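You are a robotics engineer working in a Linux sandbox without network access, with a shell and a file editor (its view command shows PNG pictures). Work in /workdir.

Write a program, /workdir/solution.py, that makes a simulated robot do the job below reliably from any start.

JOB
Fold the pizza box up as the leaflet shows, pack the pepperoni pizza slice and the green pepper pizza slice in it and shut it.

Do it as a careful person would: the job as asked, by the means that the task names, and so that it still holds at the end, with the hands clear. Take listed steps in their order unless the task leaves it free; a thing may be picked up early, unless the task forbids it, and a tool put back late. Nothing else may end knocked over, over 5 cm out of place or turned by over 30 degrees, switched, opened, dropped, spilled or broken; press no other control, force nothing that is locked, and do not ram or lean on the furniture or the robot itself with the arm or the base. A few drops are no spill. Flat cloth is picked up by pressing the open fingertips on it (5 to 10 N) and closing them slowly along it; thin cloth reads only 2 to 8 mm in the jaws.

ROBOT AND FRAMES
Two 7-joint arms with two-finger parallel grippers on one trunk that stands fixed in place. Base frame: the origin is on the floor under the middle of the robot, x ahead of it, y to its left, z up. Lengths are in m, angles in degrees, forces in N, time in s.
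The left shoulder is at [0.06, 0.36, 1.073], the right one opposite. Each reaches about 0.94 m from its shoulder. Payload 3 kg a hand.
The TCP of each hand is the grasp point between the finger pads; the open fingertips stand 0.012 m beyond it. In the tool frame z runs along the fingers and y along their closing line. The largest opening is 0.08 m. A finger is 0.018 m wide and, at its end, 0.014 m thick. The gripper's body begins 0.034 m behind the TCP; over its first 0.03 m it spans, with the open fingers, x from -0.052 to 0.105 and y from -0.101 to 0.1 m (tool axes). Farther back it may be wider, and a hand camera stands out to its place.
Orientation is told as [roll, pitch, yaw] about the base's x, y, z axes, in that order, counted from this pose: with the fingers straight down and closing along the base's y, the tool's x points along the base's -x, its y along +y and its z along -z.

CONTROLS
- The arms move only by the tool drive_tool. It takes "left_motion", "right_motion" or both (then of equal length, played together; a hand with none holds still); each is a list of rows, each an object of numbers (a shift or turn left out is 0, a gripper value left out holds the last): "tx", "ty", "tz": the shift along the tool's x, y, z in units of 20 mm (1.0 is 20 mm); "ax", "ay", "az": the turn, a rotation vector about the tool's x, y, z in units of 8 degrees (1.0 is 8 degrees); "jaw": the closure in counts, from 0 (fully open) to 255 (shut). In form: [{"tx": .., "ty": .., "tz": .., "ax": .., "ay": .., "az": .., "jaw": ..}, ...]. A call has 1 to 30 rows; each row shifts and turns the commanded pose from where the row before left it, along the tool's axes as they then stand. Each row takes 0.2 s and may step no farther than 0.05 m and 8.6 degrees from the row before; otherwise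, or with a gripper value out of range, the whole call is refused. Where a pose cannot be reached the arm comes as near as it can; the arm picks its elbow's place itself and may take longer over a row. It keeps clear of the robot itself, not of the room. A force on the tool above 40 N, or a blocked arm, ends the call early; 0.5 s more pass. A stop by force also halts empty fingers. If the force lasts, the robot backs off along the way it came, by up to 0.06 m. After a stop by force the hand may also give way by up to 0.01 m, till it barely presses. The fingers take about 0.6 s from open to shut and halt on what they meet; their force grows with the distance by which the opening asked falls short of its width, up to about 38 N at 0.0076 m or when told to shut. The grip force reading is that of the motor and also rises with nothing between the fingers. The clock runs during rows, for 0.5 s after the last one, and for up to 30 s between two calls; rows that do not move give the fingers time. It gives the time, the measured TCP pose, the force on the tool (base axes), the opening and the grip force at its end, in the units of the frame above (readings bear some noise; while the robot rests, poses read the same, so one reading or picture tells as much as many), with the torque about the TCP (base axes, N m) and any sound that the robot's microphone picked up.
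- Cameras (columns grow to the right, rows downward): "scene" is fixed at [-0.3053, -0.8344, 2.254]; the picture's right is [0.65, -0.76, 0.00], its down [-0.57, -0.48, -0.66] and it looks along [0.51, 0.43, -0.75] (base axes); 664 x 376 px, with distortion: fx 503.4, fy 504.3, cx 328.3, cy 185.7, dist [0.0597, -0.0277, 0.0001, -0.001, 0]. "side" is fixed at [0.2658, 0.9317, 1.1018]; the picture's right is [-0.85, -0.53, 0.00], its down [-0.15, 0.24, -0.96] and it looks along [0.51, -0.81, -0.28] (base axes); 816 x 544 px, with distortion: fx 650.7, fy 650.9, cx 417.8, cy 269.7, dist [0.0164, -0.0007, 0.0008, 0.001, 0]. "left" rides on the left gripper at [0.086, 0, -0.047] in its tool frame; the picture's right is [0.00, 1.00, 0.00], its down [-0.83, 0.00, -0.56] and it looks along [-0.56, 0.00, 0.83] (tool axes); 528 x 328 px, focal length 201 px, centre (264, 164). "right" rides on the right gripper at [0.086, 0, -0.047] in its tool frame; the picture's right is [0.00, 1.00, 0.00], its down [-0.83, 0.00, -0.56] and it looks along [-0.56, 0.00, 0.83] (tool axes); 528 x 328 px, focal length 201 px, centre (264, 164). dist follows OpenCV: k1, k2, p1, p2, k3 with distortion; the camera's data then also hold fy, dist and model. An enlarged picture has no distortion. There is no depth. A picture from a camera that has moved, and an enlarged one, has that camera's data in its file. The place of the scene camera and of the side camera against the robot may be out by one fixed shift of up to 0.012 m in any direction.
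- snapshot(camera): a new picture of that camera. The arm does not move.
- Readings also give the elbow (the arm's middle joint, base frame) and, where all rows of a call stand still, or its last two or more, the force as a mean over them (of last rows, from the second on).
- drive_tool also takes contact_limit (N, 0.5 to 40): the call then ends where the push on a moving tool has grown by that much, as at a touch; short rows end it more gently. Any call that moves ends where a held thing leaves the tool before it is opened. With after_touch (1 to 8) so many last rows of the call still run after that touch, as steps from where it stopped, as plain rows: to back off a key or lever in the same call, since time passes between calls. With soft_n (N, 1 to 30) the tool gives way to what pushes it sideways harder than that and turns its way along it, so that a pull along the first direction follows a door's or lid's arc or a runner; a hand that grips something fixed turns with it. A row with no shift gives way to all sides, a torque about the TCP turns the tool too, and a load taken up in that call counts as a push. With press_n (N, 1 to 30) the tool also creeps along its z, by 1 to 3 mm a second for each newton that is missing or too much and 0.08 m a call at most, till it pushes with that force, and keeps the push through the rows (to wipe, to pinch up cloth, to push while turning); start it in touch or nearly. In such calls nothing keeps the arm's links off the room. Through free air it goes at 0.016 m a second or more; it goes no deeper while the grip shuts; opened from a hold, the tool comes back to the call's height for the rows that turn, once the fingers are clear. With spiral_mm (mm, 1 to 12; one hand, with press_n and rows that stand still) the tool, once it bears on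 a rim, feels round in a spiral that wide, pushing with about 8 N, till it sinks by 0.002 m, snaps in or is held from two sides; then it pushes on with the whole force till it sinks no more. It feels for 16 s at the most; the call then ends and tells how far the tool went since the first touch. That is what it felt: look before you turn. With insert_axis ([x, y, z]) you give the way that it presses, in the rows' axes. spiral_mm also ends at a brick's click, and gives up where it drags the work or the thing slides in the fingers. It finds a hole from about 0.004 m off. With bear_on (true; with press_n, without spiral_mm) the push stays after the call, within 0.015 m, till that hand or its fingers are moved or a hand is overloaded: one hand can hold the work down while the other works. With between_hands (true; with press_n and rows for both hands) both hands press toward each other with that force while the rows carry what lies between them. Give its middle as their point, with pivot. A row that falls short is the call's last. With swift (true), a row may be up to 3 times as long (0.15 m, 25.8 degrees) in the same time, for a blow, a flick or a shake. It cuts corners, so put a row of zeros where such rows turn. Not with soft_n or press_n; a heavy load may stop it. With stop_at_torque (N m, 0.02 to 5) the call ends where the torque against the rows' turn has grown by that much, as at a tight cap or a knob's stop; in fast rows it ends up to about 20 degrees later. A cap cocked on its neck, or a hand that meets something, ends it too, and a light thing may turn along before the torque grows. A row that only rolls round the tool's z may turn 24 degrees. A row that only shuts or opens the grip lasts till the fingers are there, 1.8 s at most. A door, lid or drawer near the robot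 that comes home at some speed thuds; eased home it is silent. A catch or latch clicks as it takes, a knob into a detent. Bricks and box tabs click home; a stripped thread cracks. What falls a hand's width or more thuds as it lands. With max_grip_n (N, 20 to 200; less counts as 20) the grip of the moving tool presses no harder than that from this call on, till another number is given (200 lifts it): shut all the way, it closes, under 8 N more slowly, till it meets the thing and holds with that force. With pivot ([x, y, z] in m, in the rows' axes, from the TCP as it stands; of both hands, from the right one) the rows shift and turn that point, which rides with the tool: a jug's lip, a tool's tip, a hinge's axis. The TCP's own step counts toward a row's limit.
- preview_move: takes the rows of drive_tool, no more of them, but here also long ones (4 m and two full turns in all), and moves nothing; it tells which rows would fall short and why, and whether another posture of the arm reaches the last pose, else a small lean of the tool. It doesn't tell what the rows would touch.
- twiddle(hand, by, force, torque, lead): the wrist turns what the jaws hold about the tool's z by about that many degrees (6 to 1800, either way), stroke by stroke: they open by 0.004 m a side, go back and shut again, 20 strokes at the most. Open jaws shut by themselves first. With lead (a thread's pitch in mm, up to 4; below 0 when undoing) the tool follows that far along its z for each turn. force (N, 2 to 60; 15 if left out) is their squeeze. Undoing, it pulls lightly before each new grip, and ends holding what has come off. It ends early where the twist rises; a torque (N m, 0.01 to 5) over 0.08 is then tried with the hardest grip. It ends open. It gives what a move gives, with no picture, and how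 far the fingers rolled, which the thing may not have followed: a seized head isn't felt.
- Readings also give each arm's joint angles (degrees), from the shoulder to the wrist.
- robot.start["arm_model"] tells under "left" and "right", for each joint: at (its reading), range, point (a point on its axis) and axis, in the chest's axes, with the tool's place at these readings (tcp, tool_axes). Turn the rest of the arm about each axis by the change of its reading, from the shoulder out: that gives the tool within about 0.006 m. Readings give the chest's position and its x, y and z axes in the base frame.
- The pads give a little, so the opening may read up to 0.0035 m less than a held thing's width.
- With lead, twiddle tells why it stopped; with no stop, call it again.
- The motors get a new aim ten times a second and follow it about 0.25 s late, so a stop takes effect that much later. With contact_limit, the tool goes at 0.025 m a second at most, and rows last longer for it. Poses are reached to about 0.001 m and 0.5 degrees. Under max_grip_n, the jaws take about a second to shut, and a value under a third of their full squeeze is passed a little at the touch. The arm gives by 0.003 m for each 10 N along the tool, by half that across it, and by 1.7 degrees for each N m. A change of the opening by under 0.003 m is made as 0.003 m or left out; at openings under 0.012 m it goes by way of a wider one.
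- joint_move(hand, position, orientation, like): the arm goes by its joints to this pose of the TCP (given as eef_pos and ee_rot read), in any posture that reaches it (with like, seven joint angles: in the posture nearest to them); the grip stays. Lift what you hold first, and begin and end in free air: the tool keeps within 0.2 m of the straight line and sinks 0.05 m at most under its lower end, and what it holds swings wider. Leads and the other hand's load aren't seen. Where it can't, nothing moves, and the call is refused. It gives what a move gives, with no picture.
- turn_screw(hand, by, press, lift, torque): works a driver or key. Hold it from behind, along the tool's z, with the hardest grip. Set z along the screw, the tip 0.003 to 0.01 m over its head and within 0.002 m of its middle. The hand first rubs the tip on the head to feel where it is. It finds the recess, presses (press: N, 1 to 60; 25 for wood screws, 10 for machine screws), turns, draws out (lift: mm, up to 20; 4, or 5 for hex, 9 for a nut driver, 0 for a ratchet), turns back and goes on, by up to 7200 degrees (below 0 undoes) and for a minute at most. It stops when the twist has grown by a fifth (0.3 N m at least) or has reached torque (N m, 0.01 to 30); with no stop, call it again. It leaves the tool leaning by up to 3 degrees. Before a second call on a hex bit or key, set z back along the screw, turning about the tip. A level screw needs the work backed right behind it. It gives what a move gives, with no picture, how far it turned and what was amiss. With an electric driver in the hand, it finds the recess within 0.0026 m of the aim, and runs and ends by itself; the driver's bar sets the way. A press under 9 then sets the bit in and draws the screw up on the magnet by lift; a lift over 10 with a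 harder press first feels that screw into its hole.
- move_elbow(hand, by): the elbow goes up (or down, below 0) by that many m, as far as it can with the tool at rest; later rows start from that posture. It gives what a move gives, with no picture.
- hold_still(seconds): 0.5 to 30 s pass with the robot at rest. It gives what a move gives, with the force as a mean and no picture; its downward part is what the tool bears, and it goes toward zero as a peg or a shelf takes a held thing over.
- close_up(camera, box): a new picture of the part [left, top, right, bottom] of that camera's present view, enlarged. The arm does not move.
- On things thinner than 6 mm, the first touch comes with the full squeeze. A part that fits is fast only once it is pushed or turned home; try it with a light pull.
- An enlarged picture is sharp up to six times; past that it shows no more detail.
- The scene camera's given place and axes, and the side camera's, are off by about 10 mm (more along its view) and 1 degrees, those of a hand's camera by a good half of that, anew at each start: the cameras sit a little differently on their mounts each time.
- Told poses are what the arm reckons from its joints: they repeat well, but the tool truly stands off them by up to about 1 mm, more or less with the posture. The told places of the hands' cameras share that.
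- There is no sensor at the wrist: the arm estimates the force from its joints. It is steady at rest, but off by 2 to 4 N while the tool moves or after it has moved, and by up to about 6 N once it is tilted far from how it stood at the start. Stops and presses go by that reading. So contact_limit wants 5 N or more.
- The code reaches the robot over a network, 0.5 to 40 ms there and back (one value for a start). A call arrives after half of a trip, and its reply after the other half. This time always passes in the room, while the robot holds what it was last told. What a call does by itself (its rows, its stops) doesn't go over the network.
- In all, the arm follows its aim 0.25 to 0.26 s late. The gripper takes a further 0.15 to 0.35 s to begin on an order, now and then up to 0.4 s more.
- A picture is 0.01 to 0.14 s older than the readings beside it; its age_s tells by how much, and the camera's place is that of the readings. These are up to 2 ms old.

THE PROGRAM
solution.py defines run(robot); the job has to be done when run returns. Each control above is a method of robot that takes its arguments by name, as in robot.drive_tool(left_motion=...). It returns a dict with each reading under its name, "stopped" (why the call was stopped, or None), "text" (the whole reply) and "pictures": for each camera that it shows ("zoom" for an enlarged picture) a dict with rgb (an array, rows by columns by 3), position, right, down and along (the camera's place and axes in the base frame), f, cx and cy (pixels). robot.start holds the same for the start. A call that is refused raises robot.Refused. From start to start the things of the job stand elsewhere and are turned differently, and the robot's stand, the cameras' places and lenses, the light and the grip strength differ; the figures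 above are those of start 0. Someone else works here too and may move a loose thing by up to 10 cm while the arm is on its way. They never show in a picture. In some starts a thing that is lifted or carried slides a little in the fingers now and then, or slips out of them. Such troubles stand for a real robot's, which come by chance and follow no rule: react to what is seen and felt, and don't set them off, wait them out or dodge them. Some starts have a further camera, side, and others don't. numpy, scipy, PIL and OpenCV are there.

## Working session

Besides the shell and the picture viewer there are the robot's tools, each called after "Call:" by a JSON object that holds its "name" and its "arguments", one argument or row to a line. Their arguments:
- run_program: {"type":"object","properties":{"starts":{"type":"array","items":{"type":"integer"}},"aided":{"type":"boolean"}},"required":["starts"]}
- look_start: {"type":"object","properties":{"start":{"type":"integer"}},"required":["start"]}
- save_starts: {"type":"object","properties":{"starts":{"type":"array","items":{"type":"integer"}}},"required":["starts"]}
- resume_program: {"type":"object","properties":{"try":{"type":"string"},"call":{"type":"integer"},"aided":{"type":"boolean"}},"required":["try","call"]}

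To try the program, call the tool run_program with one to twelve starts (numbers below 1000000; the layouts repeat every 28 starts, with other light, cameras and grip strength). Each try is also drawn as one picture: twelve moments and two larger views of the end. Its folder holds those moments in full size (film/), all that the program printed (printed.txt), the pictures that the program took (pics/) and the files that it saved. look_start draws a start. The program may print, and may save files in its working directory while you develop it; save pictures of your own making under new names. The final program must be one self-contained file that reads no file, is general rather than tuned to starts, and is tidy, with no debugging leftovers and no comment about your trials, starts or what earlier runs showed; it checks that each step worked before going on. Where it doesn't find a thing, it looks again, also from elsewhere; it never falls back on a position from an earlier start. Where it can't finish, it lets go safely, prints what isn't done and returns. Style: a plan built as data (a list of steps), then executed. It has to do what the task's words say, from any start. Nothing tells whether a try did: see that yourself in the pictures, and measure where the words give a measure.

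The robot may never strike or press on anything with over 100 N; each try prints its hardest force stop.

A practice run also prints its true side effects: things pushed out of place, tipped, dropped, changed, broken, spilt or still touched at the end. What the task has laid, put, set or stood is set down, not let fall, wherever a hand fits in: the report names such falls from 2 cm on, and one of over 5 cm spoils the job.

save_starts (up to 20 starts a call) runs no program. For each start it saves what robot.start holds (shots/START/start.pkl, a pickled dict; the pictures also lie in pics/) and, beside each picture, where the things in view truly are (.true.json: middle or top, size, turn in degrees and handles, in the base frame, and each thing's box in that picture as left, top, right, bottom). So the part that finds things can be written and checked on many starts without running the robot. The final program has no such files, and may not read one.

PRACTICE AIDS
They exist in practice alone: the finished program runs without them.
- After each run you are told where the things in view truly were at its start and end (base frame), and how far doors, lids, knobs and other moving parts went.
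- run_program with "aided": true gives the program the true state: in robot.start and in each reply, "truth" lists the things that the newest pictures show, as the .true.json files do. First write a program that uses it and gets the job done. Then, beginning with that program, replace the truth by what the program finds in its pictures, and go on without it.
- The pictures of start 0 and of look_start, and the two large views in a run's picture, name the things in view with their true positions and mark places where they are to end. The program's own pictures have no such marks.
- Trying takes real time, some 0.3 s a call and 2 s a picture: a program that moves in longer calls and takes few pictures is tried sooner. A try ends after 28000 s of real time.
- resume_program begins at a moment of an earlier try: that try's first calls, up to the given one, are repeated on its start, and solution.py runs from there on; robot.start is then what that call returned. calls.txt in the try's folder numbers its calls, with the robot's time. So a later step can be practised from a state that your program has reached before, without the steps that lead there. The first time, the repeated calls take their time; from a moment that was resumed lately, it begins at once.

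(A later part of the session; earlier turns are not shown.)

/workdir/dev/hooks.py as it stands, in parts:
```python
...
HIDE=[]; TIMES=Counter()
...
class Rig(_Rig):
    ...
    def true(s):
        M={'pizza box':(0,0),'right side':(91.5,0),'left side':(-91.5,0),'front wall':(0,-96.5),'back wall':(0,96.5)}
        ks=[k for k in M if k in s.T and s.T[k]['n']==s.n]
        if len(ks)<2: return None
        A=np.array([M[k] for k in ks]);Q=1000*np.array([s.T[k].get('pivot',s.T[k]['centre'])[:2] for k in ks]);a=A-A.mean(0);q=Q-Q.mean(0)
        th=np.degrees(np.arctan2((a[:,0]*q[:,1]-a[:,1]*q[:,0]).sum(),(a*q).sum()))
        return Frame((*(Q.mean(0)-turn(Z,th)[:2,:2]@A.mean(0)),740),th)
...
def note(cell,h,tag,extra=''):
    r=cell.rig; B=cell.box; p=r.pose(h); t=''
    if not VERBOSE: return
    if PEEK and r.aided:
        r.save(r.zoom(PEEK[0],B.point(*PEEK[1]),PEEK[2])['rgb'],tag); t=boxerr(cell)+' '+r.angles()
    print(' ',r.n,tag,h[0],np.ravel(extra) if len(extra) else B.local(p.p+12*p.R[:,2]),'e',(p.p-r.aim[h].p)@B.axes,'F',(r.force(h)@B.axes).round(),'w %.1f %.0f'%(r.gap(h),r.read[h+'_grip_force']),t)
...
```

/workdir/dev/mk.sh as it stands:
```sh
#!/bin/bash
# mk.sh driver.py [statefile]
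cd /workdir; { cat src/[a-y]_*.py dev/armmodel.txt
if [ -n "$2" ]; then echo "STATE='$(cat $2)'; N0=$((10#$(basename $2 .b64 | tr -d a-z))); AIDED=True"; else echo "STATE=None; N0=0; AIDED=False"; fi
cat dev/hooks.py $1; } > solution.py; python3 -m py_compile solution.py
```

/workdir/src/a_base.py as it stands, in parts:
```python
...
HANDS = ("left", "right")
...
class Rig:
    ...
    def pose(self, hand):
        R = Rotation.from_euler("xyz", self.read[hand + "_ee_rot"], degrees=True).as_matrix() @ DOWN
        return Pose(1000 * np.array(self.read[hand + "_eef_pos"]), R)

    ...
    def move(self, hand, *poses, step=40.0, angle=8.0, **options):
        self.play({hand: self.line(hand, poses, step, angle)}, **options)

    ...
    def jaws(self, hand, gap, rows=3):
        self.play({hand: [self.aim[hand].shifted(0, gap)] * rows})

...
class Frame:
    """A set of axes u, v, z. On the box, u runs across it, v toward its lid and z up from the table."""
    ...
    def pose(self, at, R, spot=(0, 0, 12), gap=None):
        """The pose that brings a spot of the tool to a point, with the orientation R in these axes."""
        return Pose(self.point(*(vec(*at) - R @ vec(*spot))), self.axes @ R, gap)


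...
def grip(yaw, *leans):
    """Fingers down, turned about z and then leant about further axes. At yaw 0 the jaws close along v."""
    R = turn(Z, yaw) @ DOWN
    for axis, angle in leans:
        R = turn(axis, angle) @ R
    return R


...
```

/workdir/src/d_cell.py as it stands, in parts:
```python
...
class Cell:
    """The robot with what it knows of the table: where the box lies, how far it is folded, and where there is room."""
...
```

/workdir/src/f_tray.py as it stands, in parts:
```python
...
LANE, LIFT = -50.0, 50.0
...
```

View /workdir/dev/a.png

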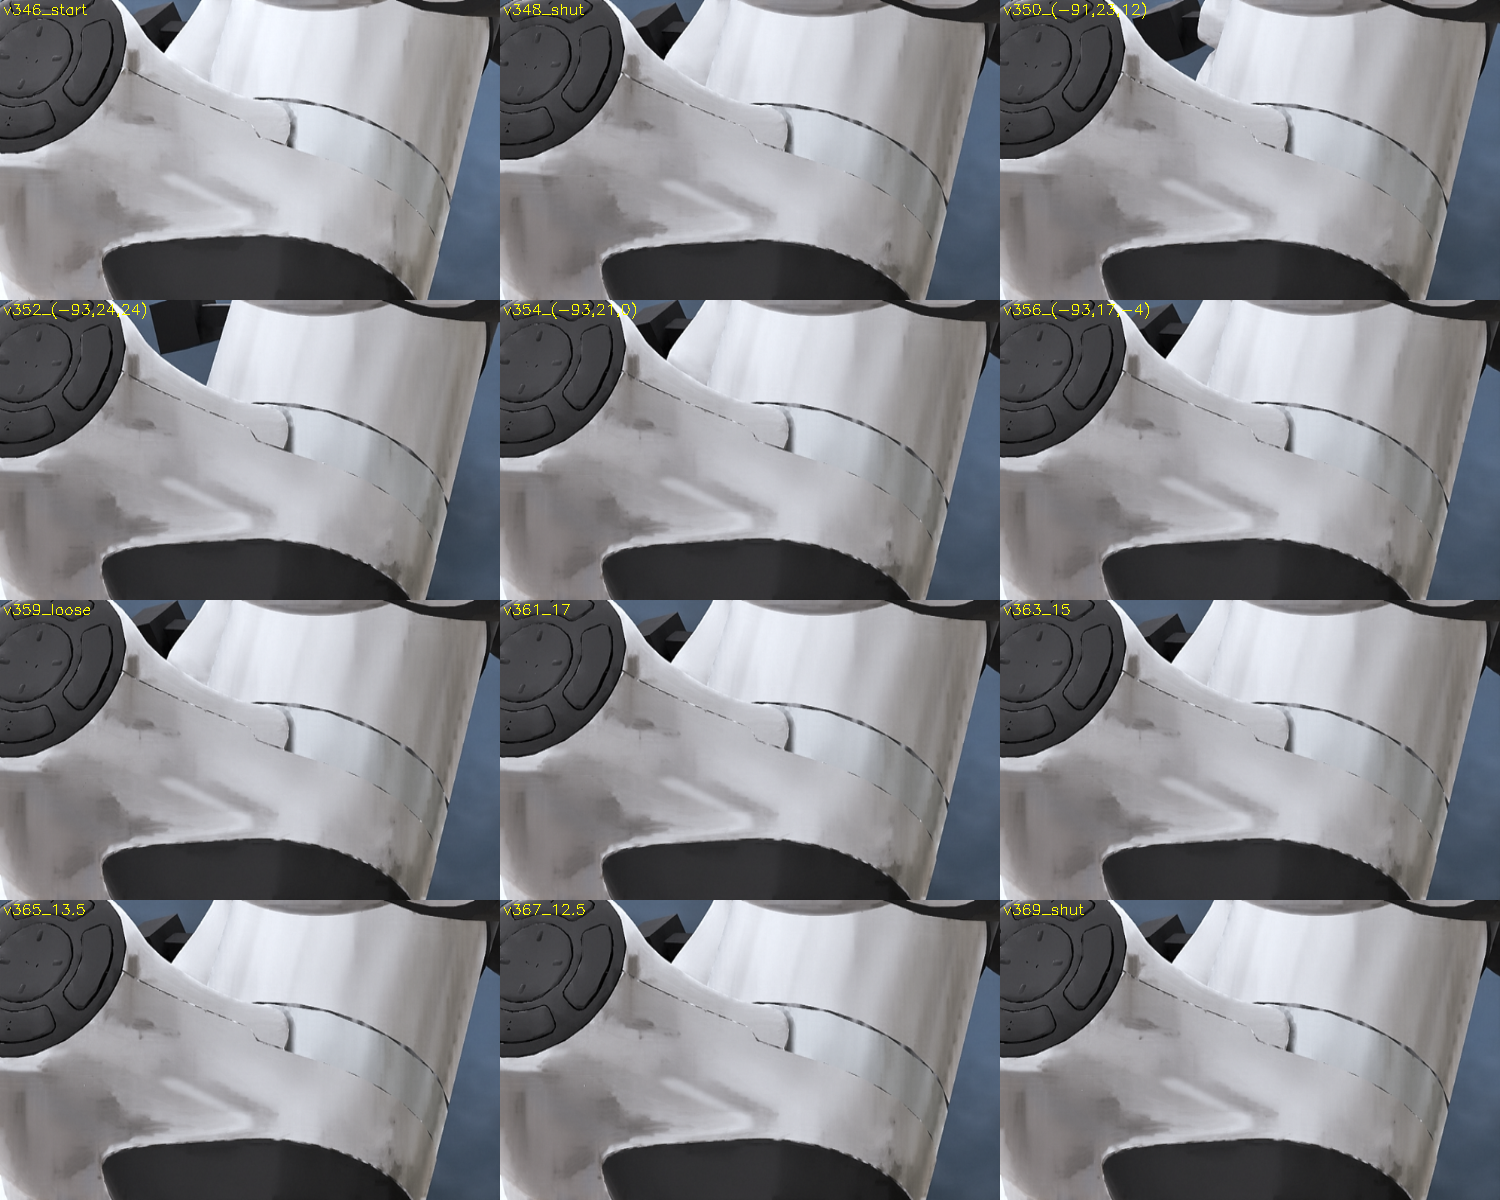

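```bash
cd /workdir && cat > dev/e45.py <<'E'
VERBOSE=1; PEEK=('scene',(-30,-90,40),70)
def run(robot):
    cell=Cell(robot); rig=cell.rig; rig.n=344; rig.aim={h:rig.pose(h) for h in HANDS}; hand='right'
    HIDE[:]=['ear','side']
    box=cell.box=Frame((575,138,740),-3.1)
    note(cell,hand,'start'); cell.box=box=rig.true()
    at=lambda v,z,lean,gap=None: box.pose((LANE, v, z), grip(180, (U, lean)), (0, 0, 12),gap)
    rig.move(hand,at(-90,10,0,16),step=1); note(cell,hand,'loose')
    for z in (6,4,2,0,-2):
        rig.move(hand,at(-90,z,0),step=1); note(cell,hand,z)
    rig.move(hand,at(-93,-2,0,0),step=0.6); note(cell,hand,'shut')
    rig.move(hand,at(-93,-4,0,0),step=0.6); note(cell,hand,'more')
E
dev/mk.sh dev/e45.py runs/086_start1/state329.b64
```

```text
(no output)
```

Call:
{"name": "resume_program", "arguments": {
  "try": "086_start1",
  "call": 344,
  "aided": true
}}

```text
start 1: the program ran to its end; ended at 733 s after 18 calls; force stops 0; side effects: pizza box front is still touched; pizza box inner is still touched; pizza box left side is still touched; pizza box roll is still touched; picture: runs/088_start1/film.png
truly, at the start (base frame, m): pizza box middle [0.642, 0.087, 0.741], turned -3.0 degrees; pepperoni pizza slice middle [0.618, -0.292, 0.761], turned -115.0 degrees; pizza box inside top [0.642, 0.088, 0.743], turned -3.0 degrees; green pepper pizza slice middle [0.759, -0.367, 0.761], turned -120.0 degrees; pizza box left back ear middle [0.532, 0.212, 0.741], turned to 0.0 degrees (shut 90.0, open 0.0); pizza box back wall middle [0.648, 0.207, 0.741], turned to -0.0 degrees (shut 90.0, open 0.0); pizza box left side middle [0.526, 0.092, 0.741], turned to 0.0 degrees (shut 90.0, open 0.0); pizza box left lid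 wing middle [0.548, 0.331, 0.741], turned to 0.0 degrees (shut 90.0, open 0.0); pizza box lid middle [0.653, 0.323, 0.741], turned to 0.0 degrees (shut 90.0, open 0.0); pizza box right back ear middle [0.763, 0.201, 0.741], turned to 0.0 degrees (shut 90.0, open 0.0); pizza box right side middle [0.757, 0.081, 0.741], turned to 0.0 degrees (shut 90.0, open 0.0); pizza box left front ear middle [0.521, -0.03, 0.741], turned to -0.0 degrees (shut 90.0, open 0.0); serving board middle [0.688, -0.329, 0.746], turned -118.0 degrees; pizza box front wall middle [0.636, -0.034, 0.741], turned to -0.0 degrees (shut 90.0, open 0.0); pizza box wall top middle [0.635, -0.061, 0.741], turned to -0.0 degrees (shut 90.0, open 0.0); pizza box right lid wing middle [0.759, 0.321, 0.741], turned to 0.0 degrees (shut 90.0, open 0.0)
truly, at the end (base frame, m): pizza box middle [0.576, 0.138, 0.741], turned -3.0 degrees; pepperoni pizza slice middle [0.618, -0.292, 0.761], turned -115.0 degrees; pizza box inside top [0.576, 0.14, 0.743], turned -3.0 degrees; green pepper pizza slice middle [0.759, -0.367, 0.761], turned -120.0 degrees; pizza box left back ear middle [0.516, 0.237, 0.766], turned to 84.2 degrees (shut 90.0, open 0.0); pizza box front wall middle [0.571, 0.042, 0.766], turned to 89.5 degrees (shut 90.0, open 0.0); pizza box inner wall middle [0.572, 0.05, 0.768], turned to 104.8 degrees (shut 90.0, open 0.0); pizza box wall top middle [0.572, 0.045, 0.791], turned to 70.1 degrees (shut 90.0, open 0.0); pizza box left side middle [0.485, 0.143, 0.766], turned to 89.4 degrees (shut 90.0, open 0.0); pizza box back wall middle [0.582, 0.259, 0.741], turned to 0.1 degrees (shut 90.0, open 0.0); pizza box right front ear middle [0.635, 0.042, 0.766], turned to 89.7 degrees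 (shut 90.0, open 0.0); pizza box right back ear middle [0.647, 0.231, 0.766], turned to 83.6 degrees (shut 90.0, open 0.0); pizza box right side middle [0.668, 0.134, 0.766], turned to 88.2 degrees (shut 90.0, open 0.0); pizza box left lid wing middle [0.483, 0.383, 0.742], turned to 0.1 degrees (shut 90.0, open 0.0); pizza box lid middle [0.588, 0.374, 0.742], turned to -0.1 degrees (shut 90.0, open 0.0); pizza box right lid wing middle [0.694, 0.372, 0.742], turned to 0.1 degrees (shut 90.0, open 0.0)
truly, parts that move: pizza box left back ear turns from 90 (shut) to 0 (open) degrees: 0 at the start, 0 to 84.2 on the way, 84.2 at the end; pizza box back wall turns from 90 (shut) to 0 (open) degrees: -0 at the start, -0 to 0.2 on the way, 0.1 at the end; pizza box left side turns from 90 (shut) to 0 (open) degrees: 0 at the start, 0 to 89.5 on the way, 89.4 at the end; pizza box left lid wing turns from 90 (shut) to 0 (open) degrees: 0 at the start, 0 to 0.1 on the way, 0.1 at the end; pizza box lid turns from 90 (shut) to 0 (open) degrees: 0 at the start, -0.1 to 0 on the way, -0.1 at the end; pizza box right back ear turns from 90 (shut) to 0 (open) degrees: 0 at the start, 0 to 83.6 on the way, 83.6 at the end; pizza box right side turns from 90 (shut) to 0 (open) degrees: 0 at the start, 0 to 88.4 on the way, 88.2 at the end; pizza box left front ear turns from 90 (shut) to 0 (open) degrees: -0 at the start, -0 to -0 on the way, -0 at the end
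```

```bash
cd /workdir && cat $(ls -d runs/* | tail -1)/log.txt | cut -c1-260
```

```text
  346 start r [-48.8 -88.7  13.5] e [0. 0. 0.] F [ 1.  3. -1.] w 22.6 0 err [-1.2  0.1 -0.1] fwall=89 innerwall=107 walltop=56
  348 loose r [-50.4 -90.   10.3] e [-0.4 -0.   0.3] F [-0.  2.  2.] w 16.4 2 err [0. 0. 0.] fwall=90 innerwall=112 walltop=58
  350 6 r [-50.7 -90.3   7.1] e [-0.7 -0.3  1.1] F [-1.  2.  4.] w 16.0 1 err [0. 0. 0.] fwall=90 innerwall=111 walltop=60
  352 4 r [-50.7 -90.1   6.8] e [-0.7 -0.1  2.8] F [-2.  1.  9.] w 16.4 1 err [ 0.  -0.2  0. ] fwall=90 innerwall=109 walltop=62
  354 2 r [-50.6 -89.9   6.7] e [-0.6  0.1  4.7] F [-3.  1. 11.] w 16.8 2 err [ 0.  -0.2  0. ] fwall=90 innerwall=107 walltop=64
  356 0 r [-50.4 -89.5   6.4] e [-0.4  0.5  6.4] F [-4. -1. 15.] w 17.2 3 err [ 0.  -0.4  0. ] fwall=90 innerwall=103 walltop=67
  358 -2 r [-50.4 -89.3   6. ] e [-0.3  0.7  8. ] F [-6. -1. 20.] w 17.5 4 err [ 0.  -0.4  0. ] fwall=90 innerwall=99 walltop=71
  360 shut r [-50.1 -91.1   5.8] e [-0.   1.9  7.8] F [-4.  1. 19.] w 13.7 19 err [ 0.  -0.6 -0.1] fwall=89 innerwall=104 walltop=71
  362 more r [-50.1 -91.3   5.8] e [-0.   1.7  9.8] F [-5.  1. 20.] w 12.9 18 err [-0.2 -0.6 -0.3] fwall=90 innerwall=105 walltop=70
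```

```bash
cd /workdir && cat > dev/e45.py <<'E'
VERBOSE=1; PEEK=('scene',(-30,-90,40),70)
def run(robot):
    cell=Cell(robot); rig=cell.rig; rig.n=344; rig.aim={h:rig.pose(h) for h in HANDS}; hand='right'
    HIDE[:]=['ear','side']
    box=cell.box=Frame((575,138,740),-3.1)
    note(cell,hand,'start'); cell.box=box=rig.true()
    at=lambda v,z,lean,gap=None: box.pose((LANE, v, z), grip(180, (U, lean)), (0, 0, 12),gap)
    rig.move(hand,at(-92,8,0,14),step=1); note(cell,hand,'loose')
    rig.move(hand,at(-93.3,8,0,10),step=0.3); note(cell,hand,'10')
    for z in (4,0,-2,-4,-6):
        rig.move(hand,at(-93.3,z,0),step=1); note(cell,hand,z)
        if rig.clicks: return
    rig.move(hand,at(-93.3,-6,0,0),step=0.6); rig.jaws(hand,0,6); note(cell,hand,'shut')
E
dev/mk.sh dev/e45.py runs/086_start1/state329.b64
```

```text
(no output)
```

Call:
{"name": "resume_program", "arguments": {
  "try": "086_start1",
  "call": 344,
  "aided": true
}}

```text
start 1: the program ran to its end; ended at 738 s after 21 calls; force stops 0; side effects: pizza box front is still touched; pizza box inner is still touched; pizza box left side is still touched; pizza box roll is still touched; picture: runs/089_start1/film.png
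truly, at the start (base frame, m): pizza box middle [0.642, 0.087, 0.741], turned -3.0 degrees; pepperoni pizza slice middle [0.618, -0.292, 0.761], turned -115.0 degrees; pizza box inside top [0.642, 0.088, 0.743], turned -3.0 degrees; green pepper pizza slice middle [0.759, -0.367, 0.761], turned -120.0 degrees; pizza box left back ear middle [0.532, 0.212, 0.741], turned to 0.0 degrees (shut 90.0, open 0.0); pizza box back wall middle [0.648, 0.207, 0.741], turned to -0.0 degrees (shut 90.0, open 0.0); pizza box left side middle [0.526, 0.092, 0.741], turned to 0.0 degrees (shut 90.0, open 0.0); pizza box left lid wing middle [0.548, 0.331, 0.741], turned to 0.0 degrees (shut 90.0, open 0.0); pizza box lid middle [0.653, 0.323, 0.741], turned to 0.0 degrees (shut 90.0, open 0.0); pizza box right back ear middle [0.763, 0.201, 0.741], turned to 0.0 degrees (shut 90.0, open 0.0); pizza box right side middle [0.757, 0.081, 0.741], turned to 0.0 degrees (shut 90.0, open 0.0); pizza box left front ear middle [0.521, -0.03, 0.741], turned to -0.0 degrees (shut 90.0, open 0.0); serving board middle [0.688, -0.329, 0.746], turned -118.0 degrees; pizza box front wall middle [0.636, -0.034, 0.741], turned to -0.0 degrees (shut 90.0, open 0.0); pizza box wall top middle [0.635, -0.061, 0.741], turned to -0.0 degrees (shut 90.0, open 0.0); pizza box right lid wing middle [0.759, 0.321, 0.741], turned to 0.0 degrees (shut 90.0, open 0.0)
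truly, at the end (base frame, m): pizza box middle [0.577, 0.139, 0.742], turned -3.0 degrees; pepperoni pizza slice middle [0.618, -0.292, 0.761], turned -115.0 degrees; pizza box inside top [0.577, 0.14, 0.743], turned -3.0 degrees; green pepper pizza slice middle [0.759, -0.367, 0.761], turned -120.0 degrees; pizza box left back ear middle [0.516, 0.237, 0.766], turned to 84.2 degrees (shut 90.0, open 0.0); pizza box front wall middle [0.572, 0.042, 0.766], turned to 90.1 degrees (shut 90.0, open 0.0); pizza box inner wall middle [0.572, 0.049, 0.768], turned to 108.4 degrees (shut 90.0, open 0.0); pizza box wall top middle [0.572, 0.046, 0.791], turned to 71.8 degrees (shut 90.0, open 0.0); pizza box left side middle [0.485, 0.143, 0.766], turned to 89.2 degrees (shut 90.0, open 0.0); pizza box right front ear middle [0.635, 0.042, 0.766], turned to 89.7 degrees (shut 90.0, open 0.0); pizza box back wall middle [0.582, 0.259, 0.742], turned to -0.2 degrees (shut 90.0, open 0.0); pizza box right back ear middle [0.646, 0.232, 0.766], turned to 83.6 degrees (shut 90.0, open 0.0); pizza box right side middle [0.669, 0.134, 0.766], turned to 88.4 degrees (shut 90.0, open 0.0); pizza box left lid wing middle [0.482, 0.383, 0.742], turned to 0.1 degrees (shut 90.0, open 0.0); pizza box lid middle [0.588, 0.375, 0.742], turned to 0.1 degrees (shut 90.0, open 0.0); pizza box right lid wing middle [0.694, 0.373, 0.742], turned to 0.1 degrees (shut 90.0, open 0.0)
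truly, parts that move: pizza box left back ear turns from 90 (shut) to 0 (open) degrees: 0 at the start, 0 to 84.2 on the way, 84.2 at the end; pizza box back wall turns from 90 (shut) to 0 (open) degrees: -0 at the start, -0.2 to 0.2 on the way, -0.2 at the end; pizza box left side turns from 90 (shut) to 0 (open) degrees: 0 at the start, 0 to 89.5 on the way, 89.2 at the end; pizza box left lid wing turns from 90 (shut) to 0 (open) degrees: 0 at the start, 0 to 0.1 on the way, 0.1 at the end; pizza box lid turns from 90 (shut) to 0 (open) degrees: 0 at the start, -0.1 to 0.1 on the way, 0.1 at the end; pizza box right back ear turns from 90 (shut) to 0 (open) degrees: 0 at the start, 0 to 83.6 on the way, 83.6 at the end; pizza box right side turns from 90 (shut) to 0 (open) degrees: 0 at the start, 0 to 88.4 on the way, 88.4 at the end; pizza box left front ear turns from 90 (shut) to 0 (open) degrees: -0 at the start, -0 to -0 on the way, -0 at the end
```

```bash
cd /workdir && cat $(ls -d runs/* | tail -1)/log.txt | cut -c1-260
```

```text
  346 start r [-48.8 -88.7  13.5] e [0. 0. 0.] F [ 1.  3. -1.] w 22.6 0 err [-1.2  0.1 -0.1] fwall=89 innerwall=107 walltop=56
STOP 347 drive_tool stopped in row 7 (right hand): the held thing left the tool; [(array([-0.,  4.,  1.]), 14.0)]
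  350 loose r [-50.  -91.5   8.1] e [-0.   0.5  0.1] F [-2.  5.  1.] w 14.0 1 err [-0.4 -0.6 -0.3] fwall=90 innerwall=113 walltop=60
  352 10 r [-50.2 -93.    8.1] e [-0.1  0.3  0.1] F [-1.  5. -0.] w 9.7 1 err [0. 0. 0.] fwall=90 innerwall=117 walltop=61
  354 4 r [-49.3 -93.    6.7] e [0.8 0.3 2.7] F [-1.  4.  7.] w 9.7 2 err [-0.2 -0.6 -0.3] fwall=90 innerwall=117 walltop=62
  356 0 r [-49.4 -92.8   6.4] e [0.6 0.4 6.4] F [-3.  2. 13.] w 10.1 2 err [-0.2 -0.6 -0.3] fwall=90 innerwall=111 walltop=68
  358 -2 r [-49.4 -92.7   6.2] e [0.6 0.5 8.2] F [-4.  0. 18.] w 10.1 3 err [-0.2 -0.6 -0.3] fwall=90 innerwall=109 walltop=69
  360 -4 r [-49.4 -92.6   6.2] e [ 0.6  0.6 10.2] F [-7.  1. 22.] w 10.5 3 err [-0.4 -0.6 -0.3] fwall=90 innerwall=109 walltop=69
  362 -6 r [-49.1 -92.5   6.1] e [ 0.8  0.8 12.1] F [-8. -3. 27.] w 10.5 4 err [-0.4 -0.6 -0.3] fwall=90 innerwall=109 walltop=70
  365 shut r [-48.8 -92.8   5.9] e [ 1.2  0.5 11.9] F [-7. -2. 28.] w 9.4 21 err [-0.4 -0.8 -0.3] fwall=90 innerwall=108 walltop=72
```

```bash
cd /workdir && for f in $(grep -l "click" runs/0[0-6]*/log.txt runs/0[0-6]*/printed.txt 2>/dev/null | head -12); do echo "== $f"; grep -B4 -A1 "click" $f | cut -c1-230; done 2>/dev/null | head -120
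```

```text
== runs/040_start1/log.txt
      [89.8, 74.3, 105.9]
  21 (-84, 16, 20) r tip [-49.7 -90.5  15.1] err [ 1.1 -2.2 -0.8] F [ 2.9 -2.1 -1.2] w 14.8 21.4 cl (125, 41)
LOOK 22 rock [639.4  87.6] -2.7 t 0 0.742 fwall=90 innerwall=108 Lfear=90 Lside=90 Rfear=90 Rside=89 walltop=73
      [89.8, 72.7, 107.5]
SOUND 23 heard: click, click
  23 (-90, 12, 0) r tip [-49.3 -94.1  12.7] err [ 1.1 -0.6  0.7] F [ 1.6 -0.4  3.1] w 9.4 20.9 cl (79, 24)
== runs/068_start1/log.txt
STOP 342 drive_tool stopped in row 3 (right hand): the held thing left the tool; the commanded pose is now the measured one
STOP 343 drive_tool stopped in row 2 (right hand): the held thing left the tool; the commanded pose is now the measured one
  347 rolled r [-49.7 -85.7  16.1] e [0.3 2.3 3.1] F [-1.  6.  4.] w 21.1 3 err [-1.7 -2.8 -0.3] fwall=89 innerwall=70 Lfear=90 Lside=90 Rfear=90 Rside=89 walltop=91
  350 rock r [-49.6 -88.2  16.6] e [0.4 1.7 0.5] F [1. 9. 1.] w 16.4 21 err [-1.5 -1.6 -0.2] fwall=90 innerwall=110 Lfear=90 Lside=89 Rfear=90 Rside=88 walltop=70
SOUND 351 heard: click, click
  352 rock r [-49.1 -92.3  14.4] e [0.8 0.7 1.9] F [-3.  4.  5.] w 9.4 21 err [-1.6 -1.2 -0.2] fwall=90 innerwall=100 Lfear=90 Lside=89 Rfear=90 Rside=89 walltop=80
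```

```bash
cd /workdir && cat runs/040_start1/log.txt | cut -c1-230 | tail -40; for r in 038 039 041; do echo == $r; tail -25 runs/${r}_*/log.txt | cut -c1-200; done
```

```text
LOOK 2 s [639.2  83.8] -3.0 t 0 0.741 fwall=89 innerwall=70 Lfear=90 Lside=90 Rfear=90 Rside=90 walltop=91
  2  r tip [-49.1 -87.6  14.5] err [0.9 3.3 3.5] F [-1.2  5.4  9.7] w 21.1 17.6 cl (78, 20)
  3 (-88, 13, 0) r tip [-48.9 -87.1  14.6] err [1.1 0.8 1.6] F [-0.5  2.2  5. ] w 20.7 17.5 cl (77, 19)
LOOK 4 rock [639.2  84.4] -2.9 t 0 0.741 fwall=89 innerwall=71 Lfear=90 Lside=90 Rfear=90 Rside=89 walltop=91
      [88.7, 90.6, 71.0]
  5 (-86, 14, 6) r tip [-48.8 -87.7  14.8] err [ 1.3 -1.2  0.8] F [ 1.4 -1.4  7. ] w 17.2 14.5 cl (91, 27)
LOOK 6 rock [639.6  85.6] -2.7 t 0 0.741 fwall=89 innerwall=86 Lfear=90 Lside=90 Rfear=90 Rside=89 walltop=81
      [88.7, 81.0, 85.5]
  7 (-86, 14, 12) r tip [-49.4 -89.1  15. ] err [ 1.4 -1.4  1.1] F [-0.2 -1.   6.9] w 15.2 20.8 cl (106, 34)
LOOK 8 rock [639.6  86.4] -2.7 t 0 0.742 fwall=89 innerwall=94 Lfear=90 Lside=90 Rfear=90 Rside=88 walltop=76
      [88.9, 75.7, 94.1]
  9 (-86, 15, 18) r tip [-49.2 -89.6  15.8] err [ 1.5 -1.1  0.9] F [2.2 2.2 4.3] w 16.4 21.5 cl (120, 40)
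LOOK 10 rock [639.6  86.4] -2.7 t 0 0.742 fwall=89 innerwall=98 Lfear=90 Lside=90 Rfear=90 Rside=88 walltop=74
      [89.0, 73.5, 97.9]
  11 (-86, 15, 24) r tip [-49.2 -89.4  16. ] err [ 1.5 -0.7  1.1] F [1.4 2.4 7. ] w 16.8 20.6 cl (133, 47)
LOOK 12 rock [639.6  86.4] -2.7 t 0 0.742 fwall=90 innerwall=108 Lfear=90 Lside=90 Rfear=90 Rside=88 walltop=70
      [89.8, 69.6, 108.5]
  13 (-86, 14, 12) r tip [-49.3 -90.9  14.1] err [ 1.4 -2.4  0.2] F [ 1.4 -0.6  3.5] w 12.9 19.1 cl (108, 36)
LOOK 14 rock [639.6  86.6] -2.7 t 0 0.742 fwall=90 innerwall=109 Lfear=90 Lside=90 Rfear=90 Rside=88 walltop=70
      [89.8, 69.6, 109.0]
  15 (-86, 14, 0) r tip [-49.  -91.2  12.7] err [ 1.7 -2.7 -1.3] F [ 2.4 -5.5  0.1] w 9.7 12.9 cl (78, 22)
LOOK 16 rock [639.6  88.2] -2.6 t 0 0.742 fwall=90 innerwall=110 Lfear=90 Lside=90 Rfear=90 Rside=88 walltop=68
      [90.5, 68.5, 110.0]
  17 (-86, 14, -8) r tip [-48.7 -93.8  12.5] err [ 2.2 -3.9 -1.5] F [ 0.6 -6.8  1. ] w 10.5 21.0 cl (58, 13)
LOOK 18 rock [640.   88.8] -2.4 t 0 0.742 fwall=90 innerwall=102 Lfear=90 Lside=90 Rfear=90 Rside=89 walltop=78
      [90.5, 78.1, 102.3]
  19 (-84, 16, 8) r tip [-49.8 -92.4  13.5] err [ 1.6 -3.6 -2.5] F [ 4.9 -5.  -1.3] w 10.5 20.9 cl (97, 31)
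LOOK 20 rock [639.6  88.2] -2.6 t 0 0.742 fwall=90 innerwall=106 Lfear=90 Lside=90 Rfear=90 Rside=89 walltop=74
      [89.8, 74.3, 105.9]
  21 (-84, 16, 20) r tip [-49.7 -90.5  15.1] err [ 1.1 -2.2 -0.8] F [ 2.9 -2.1 -1.2] w 14.8 21.4 cl (125, 41)
LOOK 22 rock [639.4  87.6] -2.7 t 0 0.742 fwall=90 innerwall=108 Lfear=90 Lside=90 Rfear=90 Rside=89 walltop=73
      [89.8, 72.7, 107.5]
SOUND 23 heard: click, click
  23 (-90, 12, 0) r tip [-49.3 -94.1  12.7] err [ 1.1 -0.6  0.7] F [ 1.6 -0.4  3.1] w 9.4 20.9 cl (79, 24)
LOOK 24 rock [639.4  86.6] -2.7 t 0 0.742 fwall=90 innerwall=100 Lfear=90 Lside=90 Rfear=90 Rside=89 walltop=80
      [89.7, 80.4, 100.0]
LOOK 26 end [639.6  85.8] -2.6 t 0 0.742 fwall=90 innerwall=99 Lfear=90 Lside=90 Rfear=90 Rside=89 walltop=80
== 038
  20 near r tip [ -50.3 -226.8    0.2] err [-0.8 -0.1  0.4] F [1.6 0.1 0.5] w 19.9 0.0 cl (196, 154)
  21 push r tip [ -49.8 -222.8    0.2] err [ 0.8 -4.7  1.1] F [ 1.1 -9.6  3.7] w 17.5 0.0 cl (193, 150)
  22 stroke r tip [ -49.9 -212.6   38. ] err [ 0.7 -3.   0.1] F [ 1.3 -5.2 -3.2] w 18.7 0.1 cl (179, 142)
LOOK 23 stroke [639.2  86.4] -2.9 t 0 0.741 fwall=12 innerwall=9 Lfear=85 Lside=90 Rfear=85 Rside=81 walltop=10
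LOOK 25 back [639.4  86.4] -2.7 t 0 0.741 Lfear=85 Lside=90 Rfear=85 Rside=81
  26 push r tip [ -50.2 -223.7    0.2] err [ 1.1 -2.2  1.4] F [ 1.7 -2.7  3. ] w 18.7 0.0 cl (195, 152)
  27 lift r tip [ -49.7 -190.2   64.3] err [ 1.  -0.   0.8] F [ 0.2 -0.9 -3.1] w 19.5 0.1 cl (213, 154)
LOOK 29 l45 [639.6  86.4] -2.7 t 0 0.741 fwall=37 innerwall=9 Lfear=86 Lside=90 Rfear=85 Rside=81 walltop=10
  30 up r tip [ -49.1 -120.6   83.4] err [1.3 0.2 2.2] F [0.5 0.1 3.4] w 19.9 0.1 cl (156, 93)
LOOK 31 l90 [639.6  86.6] -2.7 t 0 0.741 fwall=63 innerwall=13 Lfear=88 Lside=90 Rfear=85 Rside=81 walltop=38
  32 over r tip [-49.4 -96.1  47.4] err [1.4 0.5 3.3] F [-0.3  0.8  4.4] w 55.8 0.6 cl (119, 47)
LOOK 33 over [639.6  86.4] -2.7 t 0 0.741 fwall=78 innerwall=12 Lfear=89 Lside=90 Rfear=92 Rside=86 walltop=84
  34 s r tip [-49.2 -92.2  43.9] err [2.1 1.9 8.3] F [-2.8 -0.  14.2] w 41.3 0.6 cl (110, 39)
LOOK 35 s [639.6  86.2] -2.6 t 0 0.741 fwall=74 innerwall=17 Lfear=89 Lside=90 Rfear=89 Rside=90 walltop=92
  36 s r tip [-49.2 -82.4  38.5] err [2.3 1.4 6. ] F [2.5 1.2 9.4] w 38.6 0.4 cl (97, 25)
LOOK 37 s [639.6  86.2] -2.6 t 0 0.742 fwall=85 innerwall=31 Lfear=101 Lside=92 Rfear=93 Rside=89 walltop=82
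  38 s r tip [-49.2 -82.4  34.8] err [ 2.3  1.4 10.8] F [-1.7 -0.3 18.4] w 34.7 1.7 cl (88, 21)
LOOK 39 s [639.6  86.2] -2.6 t 0 0.741 fwall=87 innerwall=55 Lfear=99 Lside=92 Rfear=89 Rside=87 walltop=68
  40 s r tip [-50.4 -86.3  21. ] err [1.1 1.7 2. ] F [1.1 3.9 1.6] w 24.6 1.1 cl (82, 20)
LOOK 41 s [639.6  85.8] -2.6 t 0 0.741 fwall=88 innerwall=60 Lfear=90 Lside=90 Rfear=90 Rside=89 walltop=92
  42 s r tip [-50.9 -88.9  20.3] err [0.7 2.6 2.6] F [-2.1  6.6  0.8] w 20.3 7.0 cl (78, 19)
LOOK 43 s [639.4  85.2] -2.6 t 0 0.741 fwall=89 innerwall=65 Lfear=90 Lside=90 Rfear=90 Rside=90 walltop=95
  45 shut r tip [-50.7 -89.   20.5] err [0.7 1.9 2.8] F [-4.2  2.8  3.8] w 19.1 18.4 cl (79, 20)
LOOK 46 shut [639.4  84.8] -2.6 t 0 0.741 fwall=89 innerwall=70 Lfear=90 Lside=89 Rfear=90 Rside=89 walltop=91
LOOK 51 end [639.   84.6] -2.9 t 0 0.741 fwall=50 innerwall=39 Lfear=87 Lside=89 Rfear=85 Rside=85 walltop=54
== 039
LOOK 33 over [639.6  86.2] -2.6 t 0 0.741 fwall=84 innerwall=11 Lfear=89 Lside=90 Rfear=89 Rside=81 walltop=51
  34 s r tip [-48.9 -85.   53.3] err [ 1.9 -2.   2.3] F [ 1.8 -3.3  0.7] w 41.7 0.2 cl (158, 79)
LOOK 35 s [639.8  86.2] -2.4 t 0 0.741 fwall=91 innerwall=11 Lfear=102 Lside=90 Rfear=98 Rside=81 walltop=50
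  36 s r tip [-48.9 -80.8  48.1] err [ 2.4 -1.4  3.6] F [ 2.6 -3.7  6.2] w 41.7 0.1 cl (112, 38)
LOOK 37 s [639.8  86.4] -2.6 t 0 0.741 fwall=91 innerwall=22 Lfear=104 Lside=90 Rfear=99 Rside=84 walltop=64
  38 s r tip [-49.6 -78.   39.5] err [1.5 0.7 2.5] F [0.2 0.2 3.1] w 42.1 0.0 cl (61, 8)
LOOK 39 s [639.8  86.4] -2.6 t 0 0.741 fwall=91 innerwall=36 Lfear=93 Lside=90 Rfear=95 Rside=87 walltop=74
  40 s r tip [-49.6 -80.4  31. ] err [1.5 0.7 3. ] F [0.5 0.9 3.1] w 38.2 0.2 cl (66, 13)
LOOK 41 s [639.8  86.2] -2.4 t 0 0.741 fwall=90 innerwall=36 Lfear=90 Lside=90 Rfear=92 Rside=89 walltop=89
STOP 42 stopped in row 6 (right hand): the held thing left the tool; the commanded pose is now the measured one
  42 s r tip [-50.  -83.9  27.8] err [0. 0. 0.] F [-0.1  0.8  0.9] w 30.8 1.2 cl (69, 15)
LOOK 43 s [639.6  86.2] -2.6 t 0 0.741 fwall=88 innerwall=41 Lfear=90 Lside=90 Rfear=90 Rside=90 walltop=96
  44 s r tip [-50.1 -87.9  14.9] err [0.8 1.6 1.9] F [-0.5  3.7  6.1] w 23.4 2.5 cl (74, 17)
LOOK 45 s [639.2  85.4] -2.9 t 0 0.741 fwall=89 innerwall=61 Lfear=90 Lside=90 Rfear=90 Rside=90 walltop=97
  46 s r tip [-49.5 -88.5  14.6] err [0.6 3.3 3.6] F [-0.   6.9  8.3] w 21.5 18.4 cl (77, 19)
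LOOK 47 s [639.2  84.2] -3.0 t 0 0.741 fwall=89 innerwall=68 Lfear=90 Lside=90 Rfear=90 Rside=90 walltop=93
  49 shut r tip [-49.2 -88.   14.6] err [0.7 2.8 3.6] F [-0.4  6.2  7.5] w 21.1 18.6 cl (78, 20)
LOOK 50 shut [639.2  83.8] -3.0 t 0 0.741 fwall=89 innerwall=70 Lfear=90 Lside=90 Rfear=90 Rside=90 walltop=91
  51 6 r tip [-49.4 -89.2  14.8] err [0.5 1.9 2. ] F [-0.   7.7  5. ] w 16.8 14.0 cl (93, 28)
LOOK 52 rock [639.2  83.8] -3.0 t 0 0.742 fwall=89 innerwall=86 Lfear=90 Lside=90 Rfear=90 Rside=89 walltop=80
  53 12 r tip [-49.5 -90.3  14.4] err [0.4 1.  1. ] F [0.6 6.5 4.9] w 15.2 20.7 cl (107, 35)
LOOK 54 rock [639.   83.6] -3.2 t 0 0.742 fwall=89 innerwall=95 Lfear=90 Lside=90 Rfear=90 Rside=89 walltop=75
  55 0 r tip [-48.8 -90.1  14.6] err [0.7 0.7 2.6] F [-0.   5.4  7.5] w 14.8 20.6 cl (79, 21)
LOOK 56 rock [639.2  84.2] -3.0 t 0 0.741 fwall=89 innerwall=96 Lfear=90 Lside=90 Rfear=90 Rside=88 walltop=74
LOOK 61 end [640.2  85.8] -2.4 t 0 0.742 fwall=51 innerwall=55 Lfear=87 Lside=90 Rfear=85 Rside=85 walltop=55
== 041
LOOK 2 s [639.6  85.8] -2.6 t 0 0.742 
LOOK 8 free [639.6  86.2] -2.6 t 0 0.741 
SHORT 11 right hand out of reach, approached as far as the arm can: row 3 (row 3: joint 7 at its end (1 is at the shoulder); short by 0.022 m and 0.0 degrees)
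```

```bash
cd /workdir && cat > dev/e45.py <<'E'
VERBOSE=1; PEEK=('scene',(-30,-90,40),70)
def run(robot):
    cell=Cell(robot); rig=cell.rig; rig.n=344; rig.aim={h:rig.pose(h) for h in HANDS}; hand='right'
    HIDE[:]=['ear','side']
    box=cell.box=Frame((575,138,740),-3.1)
    note(cell,hand,'start'); cell.box=box=rig.true()
    at=lambda v,z,lean,gap=None: box.pose((LANE, v, z+8.5), grip(180, (U, lean)), (0, 0, 3.5),gap)
    rig.move(hand,at(-92,8,0,14),step=1); note(cell,hand,'loose')
    rig.move(hand,at(-93.3,8,0,10),step=0.3); note(cell,hand,'10')
    rig.move(hand,at(-93.3,-1,0),step=1); note(cell,hand,'press')
    rig.jaws(hand,0,6); note(cell,hand,'shut')
    for lean in (-4,-8,0,8,0,-8):
        rig.move(hand,at(-93.3,-1,lean),angle=2); note(cell,hand,lean)
        if rig.clicks: return
E
dev/mk.sh dev/e45.py runs/086_start1/state329.b64
```

```text
(no output)
```

Call:
{"name": "resume_program", "arguments": {
  "try": "086_start1",
  "call": 344,
  "aided": true
}}

```text
start 1: the program ran to its end; ended at 741 s after 22 calls; force stops 0; side effects: pizza box front is still touched; pizza box inner is still touched; pizza box left side is still touched; pizza box roll is still touched; picture: runs/090_start1/film.png
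truly, at the start (base frame, m): pizza box middle [0.642, 0.087, 0.741], turned -3.0 degrees; pepperoni pizza slice middle [0.618, -0.292, 0.761], turned -115.0 degrees; pizza box inside top [0.642, 0.088, 0.743], turned -3.0 degrees; green pepper pizza slice middle [0.759, -0.367, 0.761], turned -120.0 degrees; pizza box left back ear middle [0.532, 0.212, 0.741], turned to 0.0 degrees (shut 90.0, open 0.0); pizza box back wall middle [0.648, 0.207, 0.741], turned to -0.0 degrees (shut 90.0, open 0.0); pizza box left side middle [0.526, 0.092, 0.741], turned to 0.0 degrees (shut 90.0, open 0.0); pizza box left lid wing middle [0.548, 0.331, 0.741], turned to 0.0 degrees (shut 90.0, open 0.0); pizza box lid middle [0.653, 0.323, 0.741], turned to 0.0 degrees (shut 90.0, open 0.0); pizza box right back ear middle [0.763, 0.201, 0.741], turned to 0.0 degrees (shut 90.0, open 0.0); pizza box right side middle [0.757, 0.081, 0.741], turned to 0.0 degrees (shut 90.0, open 0.0); pizza box left front ear middle [0.521, -0.03, 0.741], turned to -0.0 degrees (shut 90.0, open 0.0); serving board middle [0.688, -0.329, 0.746], turned -118.0 degrees; pizza box front wall middle [0.636, -0.034, 0.741], turned to -0.0 degrees (shut 90.0, open 0.0); pizza box wall top middle [0.635, -0.061, 0.741], turned to -0.0 degrees (shut 90.0, open 0.0); pizza box right lid wing middle [0.759, 0.321, 0.741], turned to 0.0 degrees (shut 90.0, open 0.0)
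truly, at the end (base frame, m): pizza box middle [0.577, 0.139, 0.741], turned -3.0 degrees; pepperoni pizza slice middle [0.618, -0.292, 0.761], turned -115.0 degrees; pizza box inside top [0.577, 0.14, 0.743], turned -3.0 degrees; green pepper pizza slice middle [0.759, -0.367, 0.761], turned -120.0 degrees; pizza box left back ear middle [0.516, 0.238, 0.766], turned to 84.2 degrees (shut 90.0, open 0.0); pizza box front wall middle [0.572, 0.042, 0.766], turned to 90.5 degrees (shut 90.0, open 0.0); pizza box inner wall middle [0.572, 0.049, 0.767], turned to 100.3 degrees (shut 90.0, open 0.0); pizza box wall top middle [0.572, 0.046, 0.79], turned to 80.2 degrees (shut 90.0, open 0.0); pizza box left side middle [0.485, 0.143, 0.766], turned to 89.4 degrees (shut 90.0, open 0.0); pizza box right front ear middle [0.635, 0.043, 0.766], turned to 90.0 degrees (shut 90.0, open 0.0); pizza box back wall middle [0.582, 0.259, 0.742], turned to -0.0 degrees (shut 90.0, open 0.0); pizza box right back ear middle [0.646, 0.232, 0.766], turned to 83.6 degrees (shut 90.0, open 0.0); pizza box right side middle [0.669, 0.134, 0.766], turned to 88.8 degrees (shut 90.0, open 0.0); pizza box left lid wing middle [0.482, 0.383, 0.742], turned to 0.1 degrees (shut 90.0, open 0.0); pizza box lid middle [0.588, 0.375, 0.742], turned to 0.0 degrees (shut 90.0, open 0.0); pizza box right lid wing middle [0.694, 0.373, 0.742], turned to 0.1 degrees (shut 90.0, open 0.0)
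truly, parts that move: pizza box left back ear turns from 90 (shut) to 0 (open) degrees: 0 at the start, 0 to 84.2 on the way, 84.2 at the end; pizza box back wall turns from 90 (shut) to 0 (open) degrees: -0 at the start, -0.4 to 0.2 on the way, -0 at the end; pizza box left side turns from 90 (shut) to 0 (open) degrees: 0 at the start, 0 to 89.5 on the way, 89.4 at the end; pizza box left lid wing turns from 90 (shut) to 0 (open) degrees: 0 at the start, 0 to 0.1 on the way, 0.1 at the end; pizza box lid turns from 90 (shut) to 0 (open) degrees: 0 at the start, -0.1 to 0.1 on the way, 0 at the end; pizza box right back ear turns from 90 (shut) to 0 (open) degrees: 0 at the start, 0 to 83.6 on the way, 83.6 at the end; pizza box right side turns from 90 (shut) to 0 (open) degrees: 0 at the start, 0 to 88.8 on the way, 88.8 at the end; pizza box left front ear turns from 90 (shut) to 0 (open) degrees: -0 at the start, -0 to -0 on the way, -0 at the end
```

```bash
cd /workdir && cat $(ls -d runs/* | tail -1)/log.txt | cut -c1-260
```

```text
  346 start r [-48.8 -88.7  13.5] e [0. 0. 0.] F [ 1.  3. -1.] w 22.6 0 err [-1.2  0.1 -0.1] fwall=89 innerwall=107 walltop=56
STOP 347 drive_tool stopped in row 7 (right hand): the held thing left the tool; [(array([-0.,  4.,  1.]), 14.0)]
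  350 loose r [-50.  -91.5   8.1] e [-0.   0.5  0.1] F [-2.  5.  1.] w 14.0 1 err [-0.4 -0.6 -0.3] fwall=90 innerwall=113 walltop=60
  352 10 r [-50.2 -93.    8.1] e [-0.1  0.3  0.1] F [-1.  5. -0.] w 9.7 1 err [0. 0. 0.] fwall=90 innerwall=117 walltop=61
  354 press r [-49.1 -92.8   5.9] e [0.9 0.5 6.9] F [-3.  2. 14.] w 10.1 2 err [-0.2 -0.6 -0.3] fwall=90 innerwall=109 walltop=70
  356 shut r [-48.9 -93.2   5.8] e [1.1 0.1 6.8] F [-4.  1. 15.] w 9.4 18 err [-0.4 -0.6 -0.3] fwall=90 innerwall=108 walltop=72
  358 -4 r [-48.7 -93.5   5.5] e [1.3 0.1 6.5] F [-3. -2. 16.] w 9.4 18 err [-0.4 -0.8 -0.3] fwall=90 innerwall=106 walltop=74
  360 -8 r [-48.8 -94.    5.5] e [1.1 0.2 6.4] F [-3. -1. 12.] w 10.5 21 err [-0.4 -0.8 -0.3] fwall=90 innerwall=103 walltop=77
  362 0 r [-48.7 -92.8   5.5] e [1.3 0.5 6.5] F [-3.  1. 14.] w 9.4 18 err [-0.4 -1.  -0.5] fwall=90 innerwall=105 walltop=76
  364 8 r [-48.7 -91.4   5.1] e [1.3 0.8 6. ] F [-3.  3. 13.] w 10.9 22 err [-0.4 -0.8 -0.3] fwall=90 innerwall=105 walltop=75
SOUND 365 heard: click, click
  366 0 r [-48.7 -92.5   4.9] e [1.3 0.7 5.9] F [-3. -1. 12.] w 9.4 18 err [-0.4 -0.8 -0.3] fwall=90 innerwall=100 walltop=80
```

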